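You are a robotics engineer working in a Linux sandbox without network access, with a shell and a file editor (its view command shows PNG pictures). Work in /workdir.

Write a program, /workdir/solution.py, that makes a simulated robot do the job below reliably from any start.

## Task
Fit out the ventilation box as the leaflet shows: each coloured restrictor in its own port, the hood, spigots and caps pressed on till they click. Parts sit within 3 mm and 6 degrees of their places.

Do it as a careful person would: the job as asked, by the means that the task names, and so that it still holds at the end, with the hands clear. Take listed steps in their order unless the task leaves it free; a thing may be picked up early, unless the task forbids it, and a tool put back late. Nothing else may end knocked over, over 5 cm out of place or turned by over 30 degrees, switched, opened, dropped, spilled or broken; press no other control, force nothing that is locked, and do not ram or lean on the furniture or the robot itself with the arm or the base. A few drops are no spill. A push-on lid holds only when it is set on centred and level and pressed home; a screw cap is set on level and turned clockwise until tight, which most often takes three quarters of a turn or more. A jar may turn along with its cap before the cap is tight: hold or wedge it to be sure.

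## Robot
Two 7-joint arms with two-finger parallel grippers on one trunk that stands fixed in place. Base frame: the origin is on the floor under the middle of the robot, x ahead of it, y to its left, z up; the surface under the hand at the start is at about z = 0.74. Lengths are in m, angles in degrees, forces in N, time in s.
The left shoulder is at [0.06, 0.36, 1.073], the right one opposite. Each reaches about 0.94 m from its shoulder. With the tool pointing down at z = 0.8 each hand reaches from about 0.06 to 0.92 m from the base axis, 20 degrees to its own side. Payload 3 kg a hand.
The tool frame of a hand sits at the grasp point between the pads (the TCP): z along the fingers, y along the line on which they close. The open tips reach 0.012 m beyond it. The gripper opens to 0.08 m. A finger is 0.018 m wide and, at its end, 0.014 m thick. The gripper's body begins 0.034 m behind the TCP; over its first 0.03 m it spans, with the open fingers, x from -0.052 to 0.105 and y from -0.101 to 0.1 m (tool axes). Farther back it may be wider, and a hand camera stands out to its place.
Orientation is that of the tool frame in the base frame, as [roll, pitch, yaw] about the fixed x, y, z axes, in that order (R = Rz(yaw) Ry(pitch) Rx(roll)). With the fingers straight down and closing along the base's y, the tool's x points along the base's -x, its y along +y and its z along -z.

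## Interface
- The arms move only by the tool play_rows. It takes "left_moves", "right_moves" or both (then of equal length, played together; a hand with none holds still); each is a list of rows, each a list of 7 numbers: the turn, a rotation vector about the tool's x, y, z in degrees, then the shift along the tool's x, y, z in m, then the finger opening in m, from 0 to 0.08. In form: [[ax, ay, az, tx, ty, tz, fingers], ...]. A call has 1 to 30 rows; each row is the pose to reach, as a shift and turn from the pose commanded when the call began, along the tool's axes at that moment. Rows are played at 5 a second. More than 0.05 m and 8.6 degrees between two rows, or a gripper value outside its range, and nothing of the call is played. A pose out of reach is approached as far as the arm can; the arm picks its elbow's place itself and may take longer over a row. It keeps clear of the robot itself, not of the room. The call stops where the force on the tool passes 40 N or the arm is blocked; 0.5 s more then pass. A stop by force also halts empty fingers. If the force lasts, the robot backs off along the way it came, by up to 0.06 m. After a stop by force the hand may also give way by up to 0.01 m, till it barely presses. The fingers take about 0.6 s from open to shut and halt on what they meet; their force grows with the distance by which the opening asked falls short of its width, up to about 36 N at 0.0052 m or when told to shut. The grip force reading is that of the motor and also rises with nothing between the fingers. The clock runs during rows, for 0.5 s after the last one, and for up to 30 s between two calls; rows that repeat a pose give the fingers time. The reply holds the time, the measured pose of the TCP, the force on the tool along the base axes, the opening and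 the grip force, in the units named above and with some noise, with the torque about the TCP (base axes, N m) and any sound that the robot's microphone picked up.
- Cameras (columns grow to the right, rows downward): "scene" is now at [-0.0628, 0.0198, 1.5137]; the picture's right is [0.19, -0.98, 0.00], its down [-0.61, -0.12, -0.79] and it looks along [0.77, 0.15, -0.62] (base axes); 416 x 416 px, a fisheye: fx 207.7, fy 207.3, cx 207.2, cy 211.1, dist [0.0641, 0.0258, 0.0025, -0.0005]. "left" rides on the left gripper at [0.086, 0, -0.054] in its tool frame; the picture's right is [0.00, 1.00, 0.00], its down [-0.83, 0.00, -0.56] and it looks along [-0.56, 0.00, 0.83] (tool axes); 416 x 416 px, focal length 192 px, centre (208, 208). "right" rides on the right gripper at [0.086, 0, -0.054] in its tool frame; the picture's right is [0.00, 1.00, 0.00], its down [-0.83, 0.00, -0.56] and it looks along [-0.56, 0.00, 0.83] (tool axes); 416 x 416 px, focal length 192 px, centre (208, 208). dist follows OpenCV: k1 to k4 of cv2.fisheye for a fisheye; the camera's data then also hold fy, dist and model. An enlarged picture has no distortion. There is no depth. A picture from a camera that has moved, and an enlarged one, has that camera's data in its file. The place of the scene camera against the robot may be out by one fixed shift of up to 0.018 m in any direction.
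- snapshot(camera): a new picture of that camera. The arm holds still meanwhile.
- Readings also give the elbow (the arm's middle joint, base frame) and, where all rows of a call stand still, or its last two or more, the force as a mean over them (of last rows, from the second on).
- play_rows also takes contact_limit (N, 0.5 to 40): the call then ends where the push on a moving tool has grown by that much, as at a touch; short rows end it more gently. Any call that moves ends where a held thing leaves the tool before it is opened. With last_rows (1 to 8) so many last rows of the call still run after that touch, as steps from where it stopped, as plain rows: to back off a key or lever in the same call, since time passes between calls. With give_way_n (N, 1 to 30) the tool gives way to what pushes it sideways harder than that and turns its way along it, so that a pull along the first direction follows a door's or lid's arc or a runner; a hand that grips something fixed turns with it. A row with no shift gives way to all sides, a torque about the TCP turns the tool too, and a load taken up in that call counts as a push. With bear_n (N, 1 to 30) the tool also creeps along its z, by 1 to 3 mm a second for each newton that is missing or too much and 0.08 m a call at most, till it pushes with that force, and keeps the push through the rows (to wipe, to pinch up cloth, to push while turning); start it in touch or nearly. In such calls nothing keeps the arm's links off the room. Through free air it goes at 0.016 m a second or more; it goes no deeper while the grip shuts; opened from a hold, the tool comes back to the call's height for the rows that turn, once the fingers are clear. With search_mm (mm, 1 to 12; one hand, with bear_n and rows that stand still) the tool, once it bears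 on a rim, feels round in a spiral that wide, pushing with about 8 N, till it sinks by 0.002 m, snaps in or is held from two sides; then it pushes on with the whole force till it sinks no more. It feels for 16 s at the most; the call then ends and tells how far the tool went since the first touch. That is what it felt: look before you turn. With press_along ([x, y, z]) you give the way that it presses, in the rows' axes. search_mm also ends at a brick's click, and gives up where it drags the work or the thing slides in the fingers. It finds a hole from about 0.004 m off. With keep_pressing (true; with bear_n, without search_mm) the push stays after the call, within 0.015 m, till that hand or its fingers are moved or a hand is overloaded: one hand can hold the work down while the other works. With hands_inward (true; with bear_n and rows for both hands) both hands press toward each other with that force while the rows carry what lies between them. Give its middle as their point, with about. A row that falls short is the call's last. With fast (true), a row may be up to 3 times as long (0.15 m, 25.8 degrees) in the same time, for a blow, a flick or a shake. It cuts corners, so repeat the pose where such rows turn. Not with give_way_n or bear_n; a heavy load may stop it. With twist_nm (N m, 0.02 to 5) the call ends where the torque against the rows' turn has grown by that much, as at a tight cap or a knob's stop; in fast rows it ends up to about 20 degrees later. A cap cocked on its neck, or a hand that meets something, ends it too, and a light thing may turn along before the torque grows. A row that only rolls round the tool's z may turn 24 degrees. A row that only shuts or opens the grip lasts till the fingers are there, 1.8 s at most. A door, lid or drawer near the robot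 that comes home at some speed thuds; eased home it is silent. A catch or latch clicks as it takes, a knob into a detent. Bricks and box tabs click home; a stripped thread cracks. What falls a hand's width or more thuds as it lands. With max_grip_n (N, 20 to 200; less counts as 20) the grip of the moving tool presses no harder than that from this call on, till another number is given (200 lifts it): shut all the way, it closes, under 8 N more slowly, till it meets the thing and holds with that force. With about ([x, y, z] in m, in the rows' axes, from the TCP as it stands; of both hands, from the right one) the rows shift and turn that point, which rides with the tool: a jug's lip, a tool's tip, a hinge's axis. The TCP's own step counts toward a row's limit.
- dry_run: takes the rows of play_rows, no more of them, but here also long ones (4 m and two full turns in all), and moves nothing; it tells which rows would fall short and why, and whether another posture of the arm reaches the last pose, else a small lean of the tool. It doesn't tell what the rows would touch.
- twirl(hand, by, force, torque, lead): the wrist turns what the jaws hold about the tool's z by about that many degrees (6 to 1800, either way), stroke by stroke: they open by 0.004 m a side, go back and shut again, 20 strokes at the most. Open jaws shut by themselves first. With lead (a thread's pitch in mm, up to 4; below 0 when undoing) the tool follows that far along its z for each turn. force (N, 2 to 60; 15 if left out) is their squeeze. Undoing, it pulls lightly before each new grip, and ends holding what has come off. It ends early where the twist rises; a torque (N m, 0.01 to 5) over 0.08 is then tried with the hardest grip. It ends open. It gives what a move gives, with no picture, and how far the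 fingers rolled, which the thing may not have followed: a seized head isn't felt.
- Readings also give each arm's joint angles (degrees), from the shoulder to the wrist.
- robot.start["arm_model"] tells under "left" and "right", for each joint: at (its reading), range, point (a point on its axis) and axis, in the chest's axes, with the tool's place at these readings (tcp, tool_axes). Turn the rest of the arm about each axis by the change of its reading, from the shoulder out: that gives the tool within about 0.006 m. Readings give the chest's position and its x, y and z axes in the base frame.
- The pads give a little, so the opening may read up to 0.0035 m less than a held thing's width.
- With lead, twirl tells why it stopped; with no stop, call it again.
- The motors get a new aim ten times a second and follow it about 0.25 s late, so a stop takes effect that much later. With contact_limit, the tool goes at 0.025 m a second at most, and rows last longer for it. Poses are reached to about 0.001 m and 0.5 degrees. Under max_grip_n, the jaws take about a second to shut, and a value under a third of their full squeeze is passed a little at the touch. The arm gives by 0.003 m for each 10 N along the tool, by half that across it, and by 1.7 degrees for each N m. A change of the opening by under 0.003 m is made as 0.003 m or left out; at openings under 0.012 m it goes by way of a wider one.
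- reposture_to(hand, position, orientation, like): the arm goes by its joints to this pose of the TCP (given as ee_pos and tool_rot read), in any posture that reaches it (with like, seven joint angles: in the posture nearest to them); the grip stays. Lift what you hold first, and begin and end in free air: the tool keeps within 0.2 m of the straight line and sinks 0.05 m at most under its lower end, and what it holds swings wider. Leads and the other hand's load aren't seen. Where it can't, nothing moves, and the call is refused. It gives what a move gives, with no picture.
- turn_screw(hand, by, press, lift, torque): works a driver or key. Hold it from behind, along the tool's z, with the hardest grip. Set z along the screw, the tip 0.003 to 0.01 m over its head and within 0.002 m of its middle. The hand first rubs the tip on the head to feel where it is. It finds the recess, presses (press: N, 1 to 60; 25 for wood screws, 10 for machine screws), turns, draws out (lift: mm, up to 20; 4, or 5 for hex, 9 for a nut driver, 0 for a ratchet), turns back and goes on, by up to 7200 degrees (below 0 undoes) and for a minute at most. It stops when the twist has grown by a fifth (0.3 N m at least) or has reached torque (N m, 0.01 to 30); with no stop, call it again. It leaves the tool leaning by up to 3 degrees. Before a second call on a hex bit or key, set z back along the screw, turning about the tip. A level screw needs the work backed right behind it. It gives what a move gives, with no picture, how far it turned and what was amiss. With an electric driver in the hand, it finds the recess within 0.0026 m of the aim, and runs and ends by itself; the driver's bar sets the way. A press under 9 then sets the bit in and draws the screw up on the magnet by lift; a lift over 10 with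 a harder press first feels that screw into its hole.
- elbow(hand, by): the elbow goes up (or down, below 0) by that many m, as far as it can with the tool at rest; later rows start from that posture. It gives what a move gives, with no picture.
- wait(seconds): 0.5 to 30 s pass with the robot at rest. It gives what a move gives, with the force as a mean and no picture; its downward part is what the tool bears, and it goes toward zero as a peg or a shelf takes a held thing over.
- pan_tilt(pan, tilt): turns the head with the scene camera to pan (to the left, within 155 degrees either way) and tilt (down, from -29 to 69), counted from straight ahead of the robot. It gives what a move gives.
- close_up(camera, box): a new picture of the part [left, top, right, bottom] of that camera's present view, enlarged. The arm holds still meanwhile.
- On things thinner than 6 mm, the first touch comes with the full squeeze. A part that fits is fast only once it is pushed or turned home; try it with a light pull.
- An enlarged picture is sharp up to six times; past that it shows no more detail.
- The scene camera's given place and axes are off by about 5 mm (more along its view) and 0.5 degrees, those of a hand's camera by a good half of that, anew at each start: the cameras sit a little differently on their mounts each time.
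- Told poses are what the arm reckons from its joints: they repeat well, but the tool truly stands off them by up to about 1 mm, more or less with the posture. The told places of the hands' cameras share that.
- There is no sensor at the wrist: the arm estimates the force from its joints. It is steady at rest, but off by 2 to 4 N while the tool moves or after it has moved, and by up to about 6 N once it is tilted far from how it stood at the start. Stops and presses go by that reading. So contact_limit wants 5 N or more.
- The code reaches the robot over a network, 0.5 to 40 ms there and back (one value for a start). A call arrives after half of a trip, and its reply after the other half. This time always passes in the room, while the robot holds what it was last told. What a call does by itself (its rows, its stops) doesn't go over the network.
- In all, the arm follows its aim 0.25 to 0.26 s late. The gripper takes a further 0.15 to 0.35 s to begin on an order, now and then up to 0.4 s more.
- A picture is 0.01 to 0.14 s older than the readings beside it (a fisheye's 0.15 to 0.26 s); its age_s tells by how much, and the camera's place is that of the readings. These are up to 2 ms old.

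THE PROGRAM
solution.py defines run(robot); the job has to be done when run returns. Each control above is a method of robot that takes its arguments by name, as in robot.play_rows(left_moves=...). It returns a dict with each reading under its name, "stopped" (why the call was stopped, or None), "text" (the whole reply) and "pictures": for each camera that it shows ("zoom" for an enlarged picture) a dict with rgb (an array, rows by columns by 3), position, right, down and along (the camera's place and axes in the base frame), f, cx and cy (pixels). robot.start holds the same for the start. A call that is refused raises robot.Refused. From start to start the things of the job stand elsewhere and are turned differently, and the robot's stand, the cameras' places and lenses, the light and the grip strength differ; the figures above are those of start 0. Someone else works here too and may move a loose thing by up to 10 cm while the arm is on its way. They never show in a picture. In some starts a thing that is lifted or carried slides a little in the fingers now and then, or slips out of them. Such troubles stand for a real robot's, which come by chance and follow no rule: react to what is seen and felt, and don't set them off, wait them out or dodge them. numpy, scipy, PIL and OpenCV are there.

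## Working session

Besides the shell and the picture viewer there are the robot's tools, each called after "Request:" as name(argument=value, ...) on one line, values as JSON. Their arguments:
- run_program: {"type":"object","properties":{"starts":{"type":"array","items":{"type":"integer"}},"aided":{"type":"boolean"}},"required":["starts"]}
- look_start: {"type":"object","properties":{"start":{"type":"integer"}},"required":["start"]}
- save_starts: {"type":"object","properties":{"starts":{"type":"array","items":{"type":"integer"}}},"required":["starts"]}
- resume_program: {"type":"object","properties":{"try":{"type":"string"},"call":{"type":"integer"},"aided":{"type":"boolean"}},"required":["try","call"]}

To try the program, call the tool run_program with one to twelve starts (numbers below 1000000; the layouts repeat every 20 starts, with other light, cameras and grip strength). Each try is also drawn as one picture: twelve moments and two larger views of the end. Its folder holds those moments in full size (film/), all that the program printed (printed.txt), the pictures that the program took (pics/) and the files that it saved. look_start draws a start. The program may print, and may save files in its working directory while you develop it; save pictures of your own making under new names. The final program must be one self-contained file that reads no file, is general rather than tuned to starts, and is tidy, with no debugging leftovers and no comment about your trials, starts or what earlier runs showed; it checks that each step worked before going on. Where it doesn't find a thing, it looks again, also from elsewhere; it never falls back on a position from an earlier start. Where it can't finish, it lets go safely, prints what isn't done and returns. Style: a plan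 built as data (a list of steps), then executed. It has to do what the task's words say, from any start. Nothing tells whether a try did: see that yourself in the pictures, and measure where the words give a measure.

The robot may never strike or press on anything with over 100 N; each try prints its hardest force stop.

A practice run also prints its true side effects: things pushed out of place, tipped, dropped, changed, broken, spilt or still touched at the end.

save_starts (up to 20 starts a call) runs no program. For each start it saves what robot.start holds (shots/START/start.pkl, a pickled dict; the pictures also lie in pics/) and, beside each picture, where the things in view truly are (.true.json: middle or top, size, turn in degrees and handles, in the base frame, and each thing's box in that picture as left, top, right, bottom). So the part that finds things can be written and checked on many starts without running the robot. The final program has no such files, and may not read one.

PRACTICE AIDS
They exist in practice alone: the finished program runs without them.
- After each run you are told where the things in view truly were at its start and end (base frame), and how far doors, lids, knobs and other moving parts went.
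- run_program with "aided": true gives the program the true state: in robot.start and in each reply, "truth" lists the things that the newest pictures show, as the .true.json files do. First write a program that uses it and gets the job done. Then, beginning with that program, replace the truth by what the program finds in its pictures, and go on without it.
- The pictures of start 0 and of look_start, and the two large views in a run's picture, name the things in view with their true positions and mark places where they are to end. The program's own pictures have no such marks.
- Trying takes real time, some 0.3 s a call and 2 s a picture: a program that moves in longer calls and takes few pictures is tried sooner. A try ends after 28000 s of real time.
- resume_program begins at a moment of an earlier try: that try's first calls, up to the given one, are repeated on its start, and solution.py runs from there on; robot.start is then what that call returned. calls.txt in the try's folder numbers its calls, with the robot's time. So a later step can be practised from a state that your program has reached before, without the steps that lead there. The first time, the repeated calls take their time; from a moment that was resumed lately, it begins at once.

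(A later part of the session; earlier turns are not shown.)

```bash
cd /workdir && python dev/summ.py 027 1500; grep -l "filter slipped" runs/*/log.txt
```

```text
== 027_start131 #102 yellow at bed 1: the fingers did not close on the yellow; #139 yellow at bed 2: the yellow is not where it was; #143 elbow; 644.2 END cpu 77 done 16 
== 027_start135 nearer 13.3 -> 0.6 [-12.1   3.1  -0.1  -0. ; #194 elbow; seal study#374 feels 5; 677.6 END cpu 78 done 16 
== 027_start143 nearer 46.6 -> 10.8 [ 33.6 -13.7   0.2  -0.; #43 track 0.49/0.94; #45 track 0.48/0.74; #69 track 0.48/0.30; seal bed 2#318 feels 5; seal study#362 feels 5; 633.5 END cpu 75 done 16 
== 027_start147 #112 yellow at bed 1: the fingers met something on their way to the yellow; #149 yellow at bed 2: the yellow is not where it was; #323 elbow; #342 sits  0.02/0.15 F; #350 pushed 1.8 lean 0; seal bed 1#323 feels 3; #375 sits  0.01/0.15 F; #384 pushed 1.7 lean 0; seal bed 2#351 feels 3; 668.2 END cpu 79 done 16 
== 027_start153 #216 spigot at bed 1: the fingers did not close on the spigot; #249 elbow; #278 spigot at study: the spigot is not where it was; #382 seal at study: the seal cannot be set in as it is held; seal study#365 feels 3; 662.5 END cpu 69 done 16 
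== 027_start156 #140 None stopped row 11 (right hand): the held thing left the to; #140 yellow at bed 2: the yellow slipped out of the fingers; #301 seal at lounge: the seal cannot be set in as it is held; seal lounge#289 feels 3; #339 grip 0.74,0.94 [-0.1 0.2 3.2 0.1 -0.2 0.1]; #351 sits  0.08/0.15 F; #360 pushed 1.3 lean 0; seal bed 1#327 feels 3; #405 sits  0.66/0.13 F; #413 pushed 1.4 lean 0; #417 elbow; seal study#381 feels 3; #456 thud stopped row 3 (left hand): the held thing left the tool; #456 cap at spare 2: the cap slipped out of the fingers; 645.3 END cpu 76 done 16 
== 027_start158 #52 None stopped row 4 (left hand): the held thing left the tool; #52 hood at slot: the hood slipped out of the fingers; #129 yellow at bed 2: no yellow can be brought to its place x12; #129 Not done: yellow at bed 2, red at study, spigot at lounge, spigot at bed 1,; 224.0 END cpu 67 done 4 
== 027_start159 #114 yaw 6; #117 bar 5; yellow bed 1#89 feels 3; #140 thud stopped row 4 (right hand): the held thing left the too; #140 yellow at bed 2: the yellow slipped out of the fingers; #181 None stopped row 3 (right hand): the held thing left the too; #181 red at study: the red slipped out of the fingers; 626.8 END cpu 71 done 16 
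runs/021_start120/log.txt
```

```bash
cd /workdir && ls && wc -l src/*.py && cat src/a_geometry.py src/b_things.py
```

```text
build.sh
dev
log.txt
pics
runs
shots
solution.py
src
start0
  155 src/a_geometry.py
  128 src/b_things.py
  280 src/c_vision.py
  244 src/d_finding.py
  156 src/e_hands.py
   95 src/f_planning.py
  454 src/g_job.py
  113 src/z_debug.py
 1625 total
"""Fit out the ventilation box as its leaflet shows.

The job is the list STEPS. For each step a hand looks at the part, takes it, measures it in the
fingers and against the housing, sets it in and checks the result. Lengths are in m, angles in
degrees, and poses are 4 x 4 matrices.
"""
import itertools
from collections import namedtuple
from contextlib import suppress
from dataclasses import dataclass
from functools import lru_cache, partial

import cv2
import numpy as np
from numpy.linalg import inv, norm
from scipy.optimize import least_squares, linprog
from scipy.spatial import ConvexHull
from scipy.spatial.transform import Rotation


# ---------------------------------------------------------------- geometry

def shift(x=0.0, y=0.0, z=0.0):
    pose = np.eye(4)
    pose[:3, 3] = x, y, z
    return pose


def nudge(step):
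    """The pose made of a shift (first three numbers) and a rotation vector in radians."""
    pose = shift(*step[:3])
    pose[:3, :3] = cv2.Rodrigues(np.array(step[3:], float))[0]
    return pose


def turn(x=0.0, y=0.0, z=0.0):
    return nudge([0, 0, 0, *np.radians([x, y, z])])


def step_of(pose):
    """The inverse of nudge."""
    return np.r_[pose[:3, 3], Rotation.from_matrix(pose[:3, :3]).as_rotvec()]


def place(pose, points):
    return np.asarray(points) @ pose[:3, :3].T + pose[:3, 3]


def at_height(pose, z):
    return shift(z=z - pose[2, 3]) @ pose


def heading(vector):
    return np.degrees(np.arctan2(vector[1], vector[0]))


def slant(pose):
    """The angle between the z axis of a pose and the vertical."""
    return np.degrees(np.arccos(min(1.0, abs(pose[2, 2]))))


def wrap(angle, period=360):
    return (angle + period / 2) % period - period / 2


def unit(vectors):
    return vectors / np.maximum(norm(vectors, axis=-1, keepdims=True), 1e-12)


def circle(radius, z=0.0, sides=32):
    angles = np.arange(sides) * 2 * np.pi / sides
    return np.c_[radius * np.cos(angles), radius * np.sin(angles), np.full(sides, z)]


def rectangle(xs, ys, z=0.0):
    return np.array([[xs[0], ys[0], z], [xs[1], ys[0], z], [xs[1], ys[1], z], [xs[0], ys[1], z]])


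def spread_out(points, count):
    """As many of the points as count, chosen far apart."""
    chosen, apart = [], np.full(len(points), np.inf)
    for _ in range(min(count, len(points))):
        chosen.append(points[apart.argmax()])
        apart = np.minimum(apart, norm(points - chosen[-1], axis=1))
    return np.array(chosen)


def lattice(xs, ys, z, cell):
    x, y = np.meshgrid(np.arange(*xs, cell), np.arange(*ys, cell), indexing="ij")
    return np.dstack([x, y, np.full(x.shape, z)])


class Solid:
    """A convex solid."""

    def __init__(self, *corners):
        self.corners = np.vstack(corners)
        hull = ConvexHull(self.corners)
        planes = hull.equations[np.unique(hull.equations.round(5), axis=0, return_index=True)[1]]
        self.normals, self.offsets = planes[:, :3], planes[:, 3]
        self.triangles = self.corners[hull.simplices]
        self.middle = (self.corners.min(0) + self.corners.max(0)) / 2
        self.radius = norm(self.corners - self.middle, axis=1).max()

    def distance(self, points):
        """A lower bound of the distance of points from the solid, negative inside."""
        return (points @ self.normals.T + self.offsets).max(-1)

    def skin(self, spacing):
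        """Points all over the surface."""
        points = []
        for a, b, c in self.triangles:
            count = int(norm([b - a, c - b, a - c], axis=1).max() / spacing) + 1
            u, v = np.array(np.triu_indices(count + 1))[..., None] / count
            points.append(a + v * (b - a) + u * (c - b))
        points = np.vstack(points)
        return points[np.unique(np.rint(points / spacing), axis=0, return_index=True)[1]]

    def hides(self, eye, points, margin=0.0):
        """Which of the points lie behind the solid, grown by margin, as seen from eye."""
        near = self.normals @ eye + self.offsets - margin
        slope = (eye - points) @ self.normals.T
        cut = near / np.where(abs(slope) < 1e-12, 1e-12, slope)
        enter = np.where(slope > -1e-12, cut, 0).max(-1).clip(0)
        leave = np.where(slope > -1e-12, 1, cut).min(-1)
        return enter < np.minimum(leave, 1 - 0.002 / norm(eye - points, axis=-1))


def block(xs, ys, zs):
    return Solid(rectangle(xs, ys, zs[0]), rectangle(xs, ys, zs[1]))


def lathe(*profile, sides=32):
    """The solid of revolution through the (radius, height) pairs."""
    return Solid(*(circle(radius, z, sides) for radius, z in profile))


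def ring(inner, outer, bottom, top, sides=32):
    rims = np.array([circle(r, z, sides) for r in (inner, outer) for z in (bottom, top)])
    return [Solid(rims[:, i - 1], rims[:, i]) for i in range(sides)]


Body = namedtuple("Body", "solids pose")


def level(points, bodies):
    """The height of the highest of the upright, flat-topped bodies under or over each point."""
    heights = np.zeros(len(points))
    for body in bodies:
        local = place(inv(body.pose), points) * (1, 1, 0)
        for solid in body.solids:
            top = solid.corners[:, 2].max()
            over = solid.distance(local + (0, 0, top - 0.002)) < 0
            heights[over] = np.maximum(heights[over], body.pose[2, 3] + top)
    return heights


# ---------------------------------------------------------------- the things of the job

TABLE, BOARD, DECK = 0.740, 0.749, 0.829        # heights of the table, the board, the housing's top
COLLAR, BORE = 0.009, 0.021                     # height and inner radius of a port's collar

# The housing's frame lies in its top face, with x pointing away from the filter slot.
SLOT = -0.107
PORTS = {"lounge": (-0.035, 0.044), "spare 1": (0.050, 0.044), "bed 1": (0.135, 0.044),
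         "study": (-0.035, -0.044), "bed 2": (0.050, -0.044), "spare 2": (0.135, -0.044)}
CASE = block((-0.145, 0.175), (-0.095, 0.095), (BOARD - DECK, 0))
INLET = block((-0.175, -0.145), (-0.062, 0.062), (BOARD - DECK, -0.008))
RIM = ring(BORE, 0.024, 0, COLLAR, sides=16)
RIM_HULL = lathe((0.024, 0), (0.024, COLLAR), sides=16)
DISCS = [circle(0.018, 0.0002) + (x, y, 0) for x, y in PORTS.values()]
LABELS = [rectangle((x - 0.02275, x + 0.02275), np.sign(y) * 0.084 + np.array([-0.0067, 0.0067]))
          for x, y in PORTS.values()]
TOP = rectangle((-0.145, 0.175), (-0.095, 0.095))

# The board's frame lies in the middle of its top, with x pointing away from the robot.
BOARD_HALF = np.array([0.265, 0.428])
PLATE = block(*np.outer(BOARD_HALF, (-1, 1)), (TABLE - BOARD, 0))
BENCH = block((-0.31, 0.30), (-0.54, 0.54), (-0.04, TABLE - BOARD))
STAND = block((-0.018, 0.018), (-0.055, 0.055), (0, 0.020))     # the pegs between which the filter waits
LEAFLET = Solid(rectangle((0.064, 0.220), (-0.428, 0.008)), rectangle((0.207, 0.220), (-0.428, 0.008), 0.272))


@dataclass(eq=False)
class Kind:
    """A kind of part and how it is handled. Its frame lies in the middle of its underside."""
    name: str
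    colour: str
    count: int
    solids: list
    grip: float                 # height of the TCP over the underside
    width: float                # opening read while it is held
    span: float                 # opening with which the fingers come and go
    seat: float = 0.0           # height of the underside over the housing's top when it is in place
    mouth: float = COLLAR       # that height where it first meets its place
    drop: float = 0.0           # how far it falls into place by itself once it is let go
    aside: float = 0.0          # distance of the TCP from the axis
    bore: float = 0.0           # radius within which one can look through it
    tips: float = 0.0           # opening with which the fingertips push it home
    pushes: tuple = (10, 10)    # the forces with which they do so, one after the other
    keyed: bool = False         # it has to lie along or across the housing
    snaps: bool = False

    def __post_init__(self):
        self.hull = Solid(*(solid.corners for solid in self.solids))
        self.bulk = [self.hull] if len(self.solids) > 2 else self.solids
        self.size = np.ptp(self.hull.corners, axis=0)
        self.round = abs(self.size[0] - self.size[1]) < 0.001
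        self.barred = self.round and self.keyed     # only a bar across its hole shows how it is turned
        self.travel = self.mouth - self.seat - self.drop     # how far the hand brings it into its place
        skin = np.vstack([solid.skin(0.003) for solid in self.solids])
        self.skin = skin[norm(skin[:, :2], axis=1) >= self.bore]


def bar(width, length, height, chamfer):
    outer, inner = (np.outer((width / 2 - c, length / 2 - c), (-1, 1)) for c in (0, chamfer))
    return [Solid(rectangle(*inner, 0), rectangle(*outer, chamfer / 2), rectangle(*outer, height - chamfer),
                  rectangle(*inner, height))]


def restrictor(colour, count, hole):
    solids = ring(hole, 0.01986, 0, 0.0048) + [block((-hole, hole), (-0.0024, 0.0024), (0, 0.0055)),
                                               lathe((0.006, 0.0045), (0.006, 0.021), (0.005, 0.022), sides=16)]
    return Kind(colour + " restrictor", colour, count, solids, grip=0.0235, width=0.0108, span=0.028,
                drop=0.002, keyed=True)


FILTER = Kind("filter", "white", 1, bar(0.012, 0.140, 0.072, 0.0012), grip=0.070, width=0.0115, span=0.030,
              seat=-0.056, mouth=0.0, drop=0.003, keyed=True)
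HOOD = Kind("hood", "orange", 1, bar(0.0258, 0.1556, 0.0212, 0.0005), grip=0.018, width=0.0256, span=0.044,
            mouth=0.016, pushes=(36, 44), keyed=True, snaps=True)
GREEN = restrictor("green", 1, 0.0159)
YELLOW = restrictor("yellow", 2, 0.0122)
RED = restrictor("red", 1, 0.0088)
SPIGOT = Kind("spigot", "black", 4,
              [lathe((0.0288, 0), (0.0288, 0.0131)),
               lathe((0.0239, 0.0125), (0.0243, 0.0306), (0.0243, 0.0386), (0.0239, 0.0484), (0.0225, 0.050))],
              grip=0.041, width=0.0475, span=0.064, bore=0.021, tips=0.034, pushes=(36, 44), snaps=True)
SEAL = Kind("seal", "blue", 4, ring(0.0251, 0.02933, 0.0005, 0.011), grip=0.018, width=0.005, span=0.018,
            seat=0.0125, mouth=0.050, drop=0.0335, aside=0.026, tips=0.053, pushes=(20, 28, 35))
CAP = Kind("cap", "white", 2, [lathe((0.0290, 0), (0.0291, 0.0136), (0.0269, 0.016))], grip=0.018, width=0.0565,
           span=0.070, pushes=(36, 44), snaps=True)
KINDS = [FILTER, HOOD, GREEN, YELLOW, RED, SPIGOT, SEAL, CAP]

Step = namedtuple("Step", "kind place")
PLACES = {"slot": (SLOT, 0.0), **PORTS}
ROOMS = {"lounge": GREEN, "bed 1": YELLOW, "bed 2": YELLOW, "study": RED}
STEPS = [Step(FILTER, "slot"),
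         Step(HOOD, "slot"),
         *(Step(kind, room) for room, kind in ROOMS.items()),
         *(Step(SPIGOT, room) for room in ROOMS),
         *(Step(SEAL, room) for room in ROOMS),
         Step(CAP, "spare 1"),
         Step(CAP, "spare 2")]


def seat_of(step):
    """Where the part of a step belongs, in the housing's frame."""
    return shift(*PLACES[step.place], step.kind.seat)


@lru_cache(maxsize=None)
def gripper(opening):
    """The solids of a gripper in its tool frame: two fingers, then its body, camera and wrist."""
    fingers = []
    for side in (1, -1):
        inner = side * opening / 2
        fingers.append(Solid(rectangle((-0.009, 0.009), (inner, inner + side * 0.014), 0.012),
                             rectangle((-0.012, 0.012), (inner, inner + side * 0.028), -0.034)))
    return fingers + [
        Solid(rectangle((-0.021, 0.021), (-0.101, 0.101), -0.034),
              rectangle((-0.029, 0.029), (-0.104, 0.104), -0.062),
              rectangle((-0.029, 0.029), (-0.100, 0.100), -0.110)),
        block((-0.053, -0.025), (-0.019, 0.019), (-0.086, -0.046)),
        block((0.076, 0.114), (-0.015, 0.015), (-0.100, -0.049)),
        block((-0.035, 0.035), (-0.092, 0.092), (-0.160, -0.110)),
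        lathe((0.057, -0.110), (0.057, -0.270), sides=12)]


@lru_cache(maxsize=None)
def gripper_skin(opening):
    spacings = 0.003, 0.003, 0.008, 0.008, 0.008, 0.016, 0.016
    return np.vstack([solid.skin(spacing) for solid, spacing in zip(gripper(opening), spacings)])
```

```bash
cd /workdir && cat src/f_planning.py src/e_hands.py
```

```text
# ---------------------------------------------------------------- choosing grips and ways

TRANSIT, HIGH = 0.94, 1.06      # heights of the TCP on its way: over the housing, and over the leaflet too
Choice = namedtuple("Choice", "cost hand part grip goal")


def grips_of(kind):
    """Poses of the TCP in a part's frame in which the part can be held, each with its cost, the plainest first."""
    angles, offsets = (range(0, 360, 10), [0]) if kind.round else ((90, 270), (0, -0.025, 0.025, -0.05, 0.05))
    grips = [(abs(lean) / 12 + abs(offset) / 0.03,
              turn(z=angle) @ shift(offset, kind.aside, kind.grip + abs(lean) * 0.0001) @ turn(y=lean) @ DOWN)
             for angle in angles for offset in offsets for lean in (0, -14, 14, -26, 26, -38, 38)]
    return sorted(grips, key=lambda grip: grip[0])


def alike(kind, pose):
    """The poses in which a part fills the same place."""
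    return [pose @ turn(z=angle) for angle in range(0, 360, 180 if kind.keyed else 10)]


class Planner:
    """Weighs poses of the hands in a scene that stands still."""

    def __init__(self, scene):
        self.scene = scene
        self.known = {}

    def cost(self, hand, pose, opening, but=None):
        """How awkward a pose is; infinite if it is out of reach or the gripper would touch something."""
        if not all(hand.reaches(at_height(pose, z)) for z in np.linspace(pose[2, 3], TRANSIT, 4)):
            return np.inf
        key = (pose.round(5) + 0.0).tobytes(), opening
            gaps = self.scene.gaps(place(pose, gripper_skin(opening)), but)
            self.known[key] = np.exp(-gaps / 0.004).sum() if gaps.min() > 0.001 else np.inf
        across, stretch = max(0, -hand.sign * hand.bearing(pose)), hand.stretch(pose)
        return (self.known[key] + 0.2 * (hand.twist(pose) / TWIST) ** 4 + (across / 58) ** 10
                + 0.3 * max(stretch / REACH, NEAR / stretch) ** 20)

    def placing(self, hand, kind, grip, target, but=None, start=None):
        """The cost and the pose of the part with which the hand best sets it at the target."""
        def cost(pose):
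            turning = 0 if start is None else abs(hand.twist(pose @ grip) - hand.twist(start))
            return self.cost(hand, pose @ grip, kind.span, but) + turning / 2000
        return min(((cost(pose), pose) for pose in alike(kind, target)), key=lambda pair: pair[0])

    def taking(self, hand, part, target, bound=np.inf):
        """The best way for a hand to take a part and set it at the target, if there is a target."""
        best = Choice(bound, hand, part, None, None)
        for cost, grip in grips_of(part.kind):
            if cost >= best.cost:
                break
            pose = part.pose @ grip
            cost += self.cost(hand, pose, part.kind.span, part) + abs(hand.twist(pose) - hand.twist(hand.pose)) / 2000
            cost += sum(1 + np.allclose(pose, failed, atol=0.45)
                        for failed in hand.failed if norm((pose - failed)[:3, 3]) < 0.03)
            if cost < best.cost:
                more, goal = (0, None) if target is None else self.placing(hand, part.kind, grip, target, part)
                if cost + more < best.cost:
                    best = Choice(cost + more, hand, part, grip, goal)
        return best

    def overhead(self, hand, point, like):
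        """A pose that puts the hand's camera right over a point, turned about like another pose."""
        def cost(pose):
            return self.cost(hand, pose, hand.opening) + abs(hand.twist(pose) - hand.twist(like)) / 300
        stands = [shift(*point[:2], z) @ turn(z=yaw) @ DOWN @ shift(x=-MOUNT[0, 3])
                  for z in (TRANSIT, HIGH) for yaw in range(0, 360, 15)]
        return min(stands, key=cost) if min(map(cost, stands)) < np.inf else like

    def free_spots(self, hands, kind, near, but=None):
        """Poses on the board with room for a part that all the hands reach, the nearest first."""
        spots = place(self.scene.board, lattice((-0.215, 0.22), (-0.38, 0.39), 0, 0.02)).reshape(-1, 3)
        spots = [shift(*spot) for spot in spots[norm(spots - near, axis=1).argsort()]]
        room = circle(kind.size[1] / 2 + 0.03, 0.004, 16)
        room = np.vstack([room, room * (0.5, 0.5, 1), room + (0, 0, 0.05)])
        for spot in spots:
            if all(0.25 < hand.stretch(at_height(spot, TRANSIT) @ DOWN) < REACH - 0.03 for hand in hands):
                if self.scene.gaps(place(spot, room), but).min() > 0.003:
                    yield spot

    def way(self, hand, goal):
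        """The corners of a way to the goal that keeps clear of everything."""
        if norm((goal - hand.pose)[:2, 3]) < 0.015 and abs(hand.twist(goal) - hand.twist(hand.pose)) < 12:
            return [goal]
        skin = hand.skin(hand.opening)[::3]
        start, end = (at_height(pose, max(TRANSIT, pose[2, 3])) for pose in (hand.pose, goal))
        start, end = hand.drawn_in(start), hand.drawn_in(end)
        corners = [hand.pose, start, end, goal]
        if any(hand.stretch(pose) < NEAR - 0.005 or self.scene.gaps(place(pose, skin)).min() < 0.012
               for pose in hand.line(start, end)):
            corners[2:2] = [hand.drawn_in(at_height(pose, max(HIGH, pose[2, 3]))) for pose in (start, end)]
        return [pose for last, pose in zip(corners, corners[1:]) if not np.allclose(last, pose, atol=0.002)] or [goal]


# ---------------------------------------------------------------- the hands

DOWN = turn(y=180)          # the tool pointing down, with its camera on the robot's side
MOUNT = shift(0.086, 0, -0.054) @ turn(y=-34) @ turn(z=90)      # the camera in the tool frame
OPEN = 0.08
NEAR, REACH = 0.217, 0.708  # how near to the shoulder and how far from it the wrist is planned to be
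TWIST = 150                 # how far the last joint is planned to turn from its middle


class Trouble(Exception):
    """Something went wrong that another attempt may mend."""


class Hand:
    def __init__(self, robot, side):
        self.robot, self.side = robot, side
        self.sign = 1 if side == "left" else -1
        self.shoulder = np.array(robot.start["chest position"]) + robot.start["arm_model"][side]["point"][1]
        self.rest = shift(0.45, self.sign * 0.62, 1.12) @ DOWN
        self.camera = Camera()
        self.opening = OPEN
        self.held = self.grip = None        # the kind of part in the fingers, and the TCP's pose in its frame
        self.snapped = False                # whether a snap was heard since this was last cleared
        self.failed = []                    # poses in which it was to take a part, in vain
        self.read(robot.start)

    def read(self, reply):
        self.pose = shift(*reply[self.side + "_ee_pos"])
        self.pose[:3, :3] = Rotation.from_euler("xyz", reply[self.side + "_tool_rot"], degrees=True).as_matrix()
        self.force = np.array(reply[self.side + "_ft_force"])
        self.width = reply[self.side + "_grip_width"]
        self.askew = abs(reply[self.side + "_joint angles"][2]) > 50      # the elbow has swung far aside
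        self.stopped = reply["stopped"]
        self.snapped |= "snap" in str(reply.get("heard"))

    def bearing(self, pose):
        return heading(pose[:3, 3] - self.shoulder)

    def twist(self, pose):
        """How far the last joint is from the middle of its range."""
        return wrap(self.sign * (heading(-pose[:, 0]) - self.bearing(pose)) + 45)

    def stretch(self, pose):
        """How far the wrist is from the shoulder."""
        x, y, z = place(inv(pose), self.shoulder)
        return np.hypot(np.hypot(x, y) - 0.088, z + 0.207)

    def reaches(self, pose):
        """Whether a pose is within reach; a hand that already holds its part may go closer to its limits."""
        slack = self.held is not None
        return (NEAR - 0.004 * slack < self.stretch(pose) < REACH + 0.007 * slack
                and abs(self.twist(pose)) < TWIST + 7 * slack)

    def drawn_in(self, pose):
        """The pose, moved towards the shoulder or away from it if it is out of reach."""
        outward = 0.005 * unit((pose[:3, 3] - self.shoulder) * (1, 1, 0))
        while self.stretch(pose) > REACH:
            pose = shift(*-outward) @ pose
        while self.stretch(pose) < NEAR:
            pose = shift(*outward) @ pose
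        return pose

    def load(self):
        """The held part as a body."""
        return Body(self.held.solids, self.pose @ inv(self.grip))

    def skin(self, opening):
        """Points on the gripper and what it holds, in the tool frame."""
        points = gripper_skin(round(opening, 3))
        return points if self.held is None else np.vstack([points, place(inv(self.grip), self.held.skin[::4])])

    def line(self, start, goal, pace=0.04):
        """Poses along a straight line, turning the way round that the wrist allows."""
        spin = self.sign * (self.twist(goal) - self.twist(start)) + self.bearing(goal) - self.bearing(start)
        travel = goal[:3, 3] - start[:3, 3]
        tilt = step_of(inv(turn(z=spin) @ start) @ goal)[3:]
        count = int(max(norm(travel) / pace, (abs(spin) + np.degrees(norm(tilt))) / 8)) + 1
        return [shift(*start[:3, 3] + share * travel) @ turn(z=share * spin) @ shift(*-start[:3, 3]) @ start
                @ nudge([0, 0, 0, *share * tilt]) for share in np.arange(1, count + 1) / count]

    def play(self, poses, **options):
        steps = [step_of(inv(self.pose) @ pose) for pose in poses]
        rows = [[*np.degrees(step[3:]).tolist(), *step[:3].tolist(), self.opening] for step in steps]
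        try:
            self.read(self.robot.play_rows(**{self.side + "_moves": rows}, **options))
        except self.robot.Refused as refusal:
            raise Trouble(f"a move was refused ({refusal})") from refusal
        if self.held is not None and self.width < self.held.width - 0.003:
            kind, self.held = self.held, None
            raise Trouble(f"the {kind.name} slipped out of the fingers")

    def move(self, goal, pace=0.04):
        poses = self.line(self.pose, goal, pace) + [goal]
        for first in range(0, len(poses), 20):
            leg = poses[first:first + 20]
            self.play(leg)
            if self.stopped:
                raise Trouble(f"the {self.side} hand was stopped: {self.stopped}")
            miss = step_of(inv(leg[-1]) @ self.pose)
            if norm(miss[:3]) > 0.008 or np.degrees(norm(miss[3:])) > 4:
                raise Trouble(f"the {self.side} hand fell short")

    def raise_elbow(self):
        """Take the posture with the elbow upright at the resting pose, if the arm finds a way there."""
        with suppress(self.robot.Refused):
            self.read(self.robot.reposture_to(hand=self.side, position=self.rest[:3, 3].tolist(),
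                                              orientation=[180, 0, 180], like=[-34, -15, 0, 125, 0, 70, -11]))

    def settle(self, goal, tolerance=0.0004):
        """Go to a pose nearby and correct what is left of the error."""
        self.move(goal, 0.015)
        for _ in range(4):
            miss = step_of(inv(self.pose) @ goal)
            if norm((goal - self.pose)[:2, 3]) < tolerance and np.degrees(norm(miss[3:])) < 0.5:
                return
            self.play([self.pose @ nudge(0.7 * miss)])

    def feel(self, goal, limit=6):
        """Go slowly down to a pose until something is touched. Returns how far above it the hand is."""
        pace = max(0.0025, norm((goal - self.pose)[:3, 3]) / 10)
        self.play(self.line(self.pose, goal, pace), contact_limit=limit)
        return (self.pose - goal)[2, 3]

    def set_fingers(self, opening):
        self.opening = opening
        self.play([self.pose] * 2)

    def press(self, most=36):
        """Push down in small steps, easing off any side load, until a snap is heard. Returns whether it was."""
        rest, pushed = self.force, np.zeros(3)
        inward = unit((self.shoulder - self.pose[:3, 3]) * (1, 1, 0))
        while not self.snapped and self.force[2] < most - 2 and pushed[2] > -0.03:
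            depth = np.clip((most - self.force[2]) * 0.0005, 0.001, 0.005)
            step = 0.00012 * (self.force - rest) * (1, 1, 0) + depth * (0.16 * inward - (0, 0, 1))
            self.play([shift(*share * step) @ self.pose for share in (0.5, 1, 1)])
            pushed += step
            if self.stopped:
                return self.snapped
        self.play([shift(*-share * pushed) @ self.pose for share in (0.5, 0.9)])
        return self.snapped

    def view_of(self, picture):
        return View(picture, self.camera, Body(gripper(round(self.width, 3))[:3], self.pose))

    def look(self, points=None):
        """A picture of the hand's camera, enlarged to the points if there are any."""
        if points is None:
            return self.view_of(self.robot.snapshot(camera=self.side)["pictures"][self.side])
        local = place(inv(self.pose @ MOUNT @ self.camera.error), points)
        pixels = 208 + 192 * local[:, :2] / local[:, 2:].clip(0.01)
        side = int(np.clip(1.1 * np.ptp(pixels, axis=0).max() + 30, 80, 416))
        left, top = np.clip((pixels.min(0) + pixels.max(0) - side) / 2, 0, 416 - side).astype(int).tolist()
        reply = self.robot.close_up(camera=self.side, box=[left, top, left + side, top + side])
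        return self.view_of(reply["pictures"]["zoom"])
```

```bash
cd /workdir && cat src/g_job.py
```

```text
# ---------------------------------------------------------------- the job

ATTEMPTS = 12
# Offsets along the tool's x and y at which a part is tried in its place; each row follows a new look.
PROBES = [[(0, 0)],
          [(0, 0), (0.0015, 0), (-0.0015, 0)],
          [(0, 0.0015), (0, -0.0015), (0.003, 0), (-0.003, 0)]]


class Job:
    def __init__(self, robot):
        self.hands = [Hand(robot, "left"), Hand(robot, "right")]
        self.scene = Scene()
        self.busy = self.hands[0]       # the hand that was last sent somewhere

    # ------------------------------------------------------------ getting about

    def go(self, hand, goal):
        self.busy = hand
        for other in self.hands:
            if other is not hand:
                self.park(other)
        for corner in Planner(self.scene).way(hand, goal):
            hand.move(corner)

    def park(self, hand):
        if norm((hand.pose - hand.rest)[:3, 3]) > 0.02:
            for corner in Planner(self.scene).way(hand, hand.rest):
                hand.move(corner)
            if hand.askew and hand.held is None:
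                hand.raise_elbow()

    # ------------------------------------------------------------ looking round

    def survey(self):
        """Find the housing and the board, calibrate the cameras on the housing, and find the parts."""
        scene, views = self.scene, []
        for x, spread in ((0.42, 0.0), (0.64, 0.0), (0.53, 0.08), (0.72, 0.06)):
            for hand, y in zip(self.hands, (0.33, -0.22)):
                hand.move(shift(x, y + hand.sign * spread, 1.06) @ turn(y=10) @ DOWN)
                views.append(hand.look())
                hand.camera.balance([view for view in views if view.camera is hand.camera])
            if len(views) >= 4:
                for view in views:
                    view.tints.clear()
                scene.housing = find_housing(views)
                scene.board = None if scene.housing is None else find_board(views, scene.housing)
                if scene.board is not None:
                    break
        else:
            raise Trouble("the housing and its board were not found")
        for hand in reversed(self.hands):
            views += self.calibrate(hand)
        board = find_board(views, scene.housing)
        scene.board = scene.board if board is None else board
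        scene.discover(views)
        self.search(KINDS)

    def calibrate(self, hand):
        away = (self.scene.housing[:3, 3] - hand.shoulder) * (1, 1, 0)
        spot = at_height(shift(*hand.shoulder + unit(away) * min(norm(away), 0.75)), 1.0)
        views = []
        for angle in (85, 0, -85, -40, 40):
            self.go(hand, spot @ turn(z=heading(away) + hand.sign * angle) @ DOWN)
            views.append(hand.look())
            housing = calibrate(hand.camera, views, self.scene.housing) if len(views) >= 3 else None
            if housing is not None:
                self.scene.housing = housing
                return views
        raise Trouble(f"the {hand.side} camera could not be calibrated")

    def vantages(self, near):
        """Poses of the hands from which to look over the board, those nearest to a point first."""
        spots = place(self.scene.board, lattice((-0.2, 0.2), (-0.42, 0.43), 0, 0.28)).reshape(-1, 3)
        for spot in [near, *sorted(spots, key=lambda spot: norm(spot - near))]:
            hand = min(self.hands, key=lambda hand: norm(spot - hand.shoulder))
            away = (spot - hand.shoulder) * (1, 1, 0)
            over = hand.shoulder + unit(away) * max(norm(away), 0.3)
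            yield hand, hand.drawn_in(at_height(shift(*over), 1.04) @ turn(z=heading(away)) @ turn(y=10) @ DOWN)

    def search(self, kinds, near=None):
        """Look from one place after another until no part of these kinds is missing."""
        for hand, pose in self.vantages(self.scene.board[:3, 3] if near is None else near):
            if not any(map(self.scene.missing, kinds)):
                return
            hand.opening = OPEN
            self.go(hand, pose)
            self.scene.discover([hand.look()])

    def find_housing_again(self, hand):
        """Look for the housing from high up, after it was not where it had been."""
        seated = [Body(step.kind.solids, seat_of(step)) for step in self.scene.done]
        views = []
        for angle in (0, 60, -60):
            spot = at_height(shift(*self.scene.housing[:3, 3]), HIGH)
            self.go(hand, hand.drawn_in(spot @ turn(z=hand.bearing(spot) + angle) @ DOWN))
            views.append(hand.look())
            housing = find_housing(views, seated)
            if housing is not None:
                self.scene.housing = housing
                return
        raise Trouble("the housing was not found")

    # ------------------------------------------------------------ taking parts

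    def aim(self, step):
        """Where the part of a step is let go."""
        return self.scene.housing @ seat_of(step) @ shift(z=step.kind.drop)

    def choose(self, kind, target):
        planner, best = Planner(self.scene), Choice(np.inf, None, None, None, None)
        for hand in sorted(self.hands, key=lambda hand: hand is not self.busy):
            for part in self.scene.loose:
                if part.kind is kind:
                    choice = planner.taking(hand, part, target, best.cost - 0.05)
                    best = best if choice.grip is None else choice
        return best

    def relay(self, kind, target):
        """The best way to bring a part to its place by way of the board: its cost, the first grip and the hands."""
        first = self.choose(kind, None)
        if first.grip is None:
            return np.inf, first, []
        second = min(self.hands, key=lambda hand: norm(target[:3, 3] - hand.shoulder))
        planner, hands = Planner(self.scene), [first.hand, second]
        spots = itertools.islice(planner.free_spots(hands, kind, target[:3, 3], first.part), 1)
        more = min((planner.taking(second, Part(kind, spot @ turn(z=yaw)), target).cost
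                    for spot in spots for yaw in (0, 90)), default=np.inf)
        return first.cost + more + (10 if kind is FILTER else 0.3), first, hands

    def inspect(self, hand, part, grip):
        """Measure a part from where it is to be gripped, and from more sides if that leaves a doubt."""
        kind, over = part.kind, shift(z=0.10) @ part.pose @ grip
        stands = [over]
        if kind.barred:
            stands.insert(0, Planner(self.scene).overhead(hand, part.pose[:3, 3], over))
        first = len(stands)
        for height, angle in itertools.product((TRANSIT, HIGH), (70, -70)):
            spot = at_height(shift(*part.pose[:3, 3]), max(height, over[2, 3]))
            stands.append(spot @ turn(z=heading(-over[:, 0]) + angle) @ DOWN)
        views, found = [], Fit(part.pose, 0.0, 0.0)
        for number, stand in enumerate(map(hand.drawn_in, stands), 1):
            if number > first and Planner(self.scene).cost(hand, stand, kind.span) > 1:
                continue
            self.go(hand, stand)
            views.append(hand.look(place(part.pose, kind.hull.corners)))
            if number >= first:
                found = self.scene.measure(kind, part.pose, views, part)
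                plain = slant(found.pose) < 3 and abs(found.pose[2, 3] - BOARD) < 0.003
                if found.support < 0.15 or (found.support > 0.7 and (plain or number > first)):
                    break
        if found.support < 0.5 or found.length < 0.06:
            self.scene.loose.remove(part)
            self.scene.discover([hand.look()])
            raise Trouble(f"the {kind.name} is not where it was")
        part.pose = found.pose

    def take(self, choice, target):
        """Look at the chosen part from close by, then grip it and lift it."""
        hand, part, kind = choice.hand, choice.part, choice.part.kind
        hand.opening = kind.span
        try:
            self.inspect(hand, part, choice.grip)
            choice = Planner(self.scene).taking(hand, part, target)
            if choice.grip is None:
                raise Trouble(f"the {kind.name} cannot be taken as planned")
            self.grasp(hand, part, choice.grip)
        except Trouble:
            hand.failed += [] if choice.grip is None else [part.pose @ choice.grip]
            raise
        self.scene.loose.remove(part)
        self.scene.handled.add(kind)
        hand.move(shift(z=0.03) @ hand.pose, 0.015)

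    def grasp(self, hand, part, grip):
        kind = part.kind

        def above(height):
            return part.pose @ shift(z=height) @ grip

        clear = kind.size[2] - kind.grip + 0.020
        self.go(hand, above(clear))
        hand.settle(above(clear), 0.0008)
        if hand.feel(above(0)) > 0.003:
            hand.move(above(0.05))
            raise Trouble(f"the fingers met something on their way to the {kind.name}")
        hand.set_fingers(0.0)
        if abs(hand.width - kind.width) > 0.002:
            hand.set_fingers(kind.span)
            hand.move(above(0.05))
            raise Trouble(f"the fingers did not close on the {kind.name}")
        hand.held, hand.grip = kind, inv(part.pose) @ hand.pose

    def put_down(self, hand, hands, near):
        """Stand the held part on a free spot of the board that the hands reach."""
        kind, planner = hand.held, Planner(self.scene)
        spots = list(itertools.islice(planner.free_spots(hands, kind, near), 80))
        if not spots:
            raise Trouble(f"there is no room to put the {kind.name} down")
        options = (planner.placing(hand, kind, hand.grip, spot @ turn(z=yaw), start=hand.pose)
                   for spot in spots for yaw in ((0, 90) if kind.keyed else (0,)))
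        as_it_hangs = spots[0] @ turn(z=hand.bearing(spots[0])) @ shift(z=kind.grip) @ DOWN @ inv(hand.grip)
        goal = next((pose for cost, pose in options if cost < 1.5), as_it_hangs)
        self.go(hand, shift(z=0.05) @ goal @ hand.grip)
        hand.feel(shift(z=0.008) @ goal @ hand.grip)
        if not hand.stopped:
            hand.feel(shift(z=-0.004) @ goal @ hand.grip)
        self.let_go(hand)
        self.scene.loose.append(Part(kind, goal))

    def let_go(self, hand):
        kind, hand.held = hand.held, None
        hand.set_fingers(kind.span)
        hand.move(shift(z=0.035) @ hand.pose, 0.015)

    def fetch(self, step):
        """Get a part for the step into a hand that can set it in; by way of the board if that is better."""
        target = self.aim(step)
        self.search([step.kind], self.busy.pose[:3, 3])
        choice = self.choose(step.kind, target)
        if choice.cost > 2:
            cost, first, hands = self.relay(step.kind, target)
            if cost < choice.cost:
                self.take(first, None)
                self.put_down(first.hand, hands, target[:3, 3])
                choice = self.choose(step.kind, target)
        if choice.grip is None:
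            raise Trouble(f"no {step.kind.name} can be brought to its place")
        self.take(choice, target)
        return choice.hand

    # ------------------------------------------------------------ setting parts in

    def measure_grip(self, hand, view):
        """Measure how the held part sits in the fingers: as it was taken, or slid, or swung."""
        measure = partial(fit, partial(part_edges, hand.held), hand.load().pose, [view], about=hand.grip)
        best = measure(freedom=(0.001, 0.001, 0.0004, 0.4, 0.4, 0.7), slide=0.004)
        if best.support < 0.65 or norm((best.pose - hand.load().pose)[:3, 3]) > 0.002:
            slid = measure(freedom=(0.0005, 0.001, 0.005, 0.4, 1, 0.7))
            if slid.support > best.support - 0.03 and (hand.load().pose - slid.pose)[2, 3] > 0.0015:
                best = slid
        if best.support < 0.65:
            swung = max((measure(freedom=(0.003, 0.001, 0.004, 2, 20, 1),
                                 start=hand.pose @ turn(y=angle) @ inv(hand.grip)) for angle in range(-36, 37, 12)),
                        key=lambda found: found.support)
            best = swung if swung.support > best.support + 0.15 else best
        if best.support > 0.4:
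            hand.grip = inv(best.pose) @ hand.pose

    def plan_placing(self, hand, step):
        cost, goal = Planner(self.scene).placing(hand, step.kind, hand.grip, self.aim(step), start=hand.pose)
        if cost == np.inf:
            raise Trouble(f"the {step.kind.name} cannot be set in as it is held")
        return inv(self.aim(step)) @ goal

    def look_past_load(self, hand):
        """A whole picture, in which the held part is measured and then counts as being in the way."""
        view = hand.look()
        self.measure_grip(hand, view)
        view.screens = [hand.load()]
        return view

    def line_up(self, hand, step):
        """Hold the part over its place and measure both. Returns the TCP's pose for letting it go."""
        kind, scene = step.kind, self.scene
        for _ in range(3):
            self.go(hand, at_height(self.aim(step) @ self.plan_placing(hand, step) @ hand.grip, TRANSIT))
            if scene.track(self.look_past_load(hand), step.place) > 0.45:
                break
            self.find_housing_again(hand)
        else:
            raise Trouble("the housing could not be measured")
        spin, hover = self.plan_placing(hand, step), shift(z=kind.travel + 0.018)
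        for _ in range(3):
            self.go(hand, hover @ self.aim(step) @ spin @ hand.grip)
            scene.track(self.look_past_load(hand), step.place, 0.001)
            self.measure_grip(hand, hand.look(place(hand.load().pose, kind.hull.corners)))
            goal = self.aim(step) @ spin @ hand.grip
            miss = step_of(inv(hover @ goal) @ hand.pose)
            if norm(miss[:3]) < 0.005 and np.degrees(norm(miss[3:])) < 5:
                break
        return goal

    def enters(self, hand, kind, goal):
        """Lower the held part, and press it home if it snaps and the grip allows. Returns whether it went in."""
        hand.snapped = False
        hand.settle(shift(z=kind.travel + 0.003) @ goal)
        hand.feel(shift(z=-0.003 * kind.snaps) @ goal)
        if (hand.pose - goal)[2, 3] > min(0.005, kind.travel - 0.0005):
            return False
        return hand.press() if kind in (HOOD, SPIGOT) and norm(hand.grip[:2, 3]) < 0.012 else True

    def set_in(self, hand, step):
        """Bring the held part into its place and let it go; where it meets the rim, try a little aside."""
        kind = step.kind
        for probes in PROBES:
            goal = self.line_up(hand, step)
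            for along, across in probes:
                aside = shift(*(goal @ (along, across, 0, 0))[:2])
                if self.enters(hand, kind, aside @ goal):
                    self.let_go(hand)
                    return
                hand.move(at_height(hand.pose, goal[2, 3] + kind.travel + 0.004), 0.015)
            hand.move(shift(z=kind.travel + 0.018) @ goal, 0.015)
        raise Trouble(f"the {kind.name} does not go into its place")

    def push_home(self, hand, step, force):
        """Push the part that lies at its place down with the fingertips. Returns how high over its seat it stays."""
        kind, planner = step.kind, Planner(self.scene)
        top = self.scene.housing @ seat_of(step) @ shift(z=kind.size[2])
        # Leaning fingers push with an edge of their tips.
        poses = [top @ turn(z=angle) @ turn(y=lean) @ DOWN @ shift(0.009 * np.sign(lean), 0, -0.012)
                 for angle in range(0, 360, 10) for lean in (0, -14, 14)]
        pose = min(poses, key=lambda pose: planner.cost(hand, shift(z=0.003) @ pose, kind.tips) + slant(pose) / 12
                   + abs(hand.twist(pose) - hand.twist(hand.pose)) / 500)
        clear = shift(z=kind.mouth - kind.seat + 0.004)
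        hand.set_fingers(kind.tips)
        self.go(hand, clear @ pose)
        hand.settle(clear @ pose, 0.0006)
        high = hand.feel(shift(z=-0.002) @ pose, 7 if kind.snaps else force) - 0.002
        if kind.snaps:
            hand.press(force)
        hand.move(shift(z=0.02) @ clear @ pose, 0.015)
        hand.set_fingers(kind.span)
        return high

    def sits(self, hand, step):
        """How clearly the part is seen to sit in its place, from 0 to 1."""
        kind, seat = step.kind, self.scene.housing @ seat_of(step)
        view = hand.look(place(seat, kind.hull.corners))
        found = fit(partial(part_edges, kind), seat, [view], (0.001, 0.001, 0.0004, 0.7, 0.7, 2),
                    self.scene.screens(), 0.003)
        miss = step_of(inv(seat) @ found.pose)
        return found.support if norm(miss[:3]) < 0.003 and np.degrees(norm(miss[3:5])) < 4 else 0.0

    def is_home(self, hand, step):
        """Whether the part that was let go has snapped on or is seen in its place, after a push if need be."""
        kind = step.kind
        if hand.snapped if kind.snaps else self.sits(hand, step) > 0.75:
            return True
        for force in kind.pushes:
            high = self.push_home(hand, step, force)
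            if hand.snapped if kind.snaps else abs(high) < 0.003 and self.sits(hand, step) > 0.5:
                return True
        return False

    def straighten_bar(self, hand, step):
        """Look at a restrictor in its port from right above, and turn it there until it lies along the housing."""
        kind, seat = step.kind, self.scene.housing @ seat_of(step)
        for tolerance in (4.5, 4.5, 5.5, 6.5):
            self.go(hand, Planner(self.scene).overhead(hand, seat[:3, 3], hand.pose))
            found = along_bar(kind, seat, hand.look(place(seat, kind.hull.corners)))
            yaw = wrap(heading((inv(seat) @ found)[:, 0]), 180)
            if abs(yaw) < tolerance:
                return
            part = Part(kind, seat @ turn(z=yaw))
            grip = Planner(self.scene).taking(hand, part, None).grip
            if grip is None:
                break
            self.grasp(hand, part, grip)
            hand.move(seat @ hand.grip)
            self.let_go(hand)
        raise Trouble(f"the {kind.name} does not lie along the housing")

    # ------------------------------------------------------------ bringing the housing within reach

    def overreach(self, housing):
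        """By how much the farthest place of the housing is beyond the hands' comfortable reach."""
        return max(min(hand.stretch(at_height(housing @ shift(*spot), TRANSIT) @ DOWN) for hand in self.hands)
                   for spot in PLACES.values()) - REACH + 0.003

    def bring_nearer(self):
        """Slide the housing a little, by a pair of its collars, if a place on it is out of reach."""
        scene = self.scene
        if self.overreach(scene.housing) < 0:
            return
        walls = np.vstack([CASE.skin(0.01), INLET.skin(0.01)])
        others = [Body([LEAFLET], scene.board), *(Body([part.kind.hull], part.pose) for part in scene.loose)]

        def cost(slide):
            points = place(slide @ scene.housing, walls)
            gap = min(body.solids[0].distance(place(inv(body.pose), points)).min() for body in others)
            return 1000 * max(0, self.overreach(slide @ scene.housing) + 0.003) + np.exp(-gap / 0.003) + 50 * norm(slide[:2, 3])

        slide = min((shift(*spot) for spot in lattice((-0.04, 0.041), (-0.04, 0.041), 0, 0.004).reshape(-1, 3)
                     if norm(spot) < 0.043), key=cost)
        planner = Planner(scene)
        holds = [(hand, shift(x, 0, 0.014) @ turn(z=yaw) @ DOWN)
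                 for hand in self.hands for x in (-0.035, 0.050, 0.135) for yaw in (0, 180)]
        hand, hold = min(holds, key=lambda pair: 10 * abs(pair[1][0, 3])
                         + planner.cost(pair[0], shift(z=0.012) @ scene.housing @ pair[1], 0.074))
        hand.opening = 0.074
        self.go(hand, at_height(scene.housing @ hold, TRANSIT))
        if scene.track(hand.look(), "study") < 0.45:
            raise Trouble("the housing is not where it was")
        self.go(hand, shift(z=0.012) @ scene.housing @ hold)
        if hand.feel(scene.housing @ hold) > 0.003:
            raise Trouble("the fingers do not go into the ports")
        hand.set_fingers(0.0)
        before = hand.pose
        hand.move(slide @ hand.pose, 0.004)
        scene.housing = hand.pose @ inv(before) @ scene.housing
        hand.set_fingers(0.074)
        hand.move(at_height(hand.pose, TRANSIT), 0.02)
        if scene.track(hand.look(), "study") < 0.45:
            self.find_housing_again(hand)

    # ------------------------------------------------------------ the steps

    def attempt(self, name, action):
        """Try an action until it works, each time with empty hands. Returns whether it did."""
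        for _ in range(ATTEMPTS):
            try:
                if self.busy.held:
                    self.put_down(self.busy, [self.busy], self.busy.pose[:3, 3])
                if self.busy.askew and self.scene.board is not None:
                    self.park(self.busy)
                action()
                return True
            except Trouble as trouble:
                print(f"{name}: {trouble}")
        return False

    def carry_out(self, step):
        hand = self.fetch(step)
        self.set_in(hand, step)
        try:
            if not self.is_home(hand, step):
                raise Trouble(f"the {step.kind.name} does not sit in its place")
            if step.kind.barred:
                self.straighten_bar(hand, step)
        except Trouble:
            if hand.held is None:
                self.scene.loose.append(Part(step.kind, self.scene.housing @ seat_of(step)))
            raise
        self.scene.done.append(step)

    def withdraw(self):
        for hand in sorted(self.hands, key=lambda hand: hand is not self.busy):
            self.park(hand)


def run(robot):
    job = Job(robot)
    plan = [("find the things", job.survey),
            ("bring the housing within reach", job.bring_nearer),
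            *((f"{step.kind.name} at {step.place}", partial(job.carry_out, step)) for step in STEPS)]
    while plan and job.attempt(*plan[0]):
        del plan[0]
    if job.scene.board is not None:
        job.attempt("take the hands away", job.withdraw)
    print("Not done: " + ", ".join(name for name, _ in plan) if plan else "The ventilation box is fitted out.")
```

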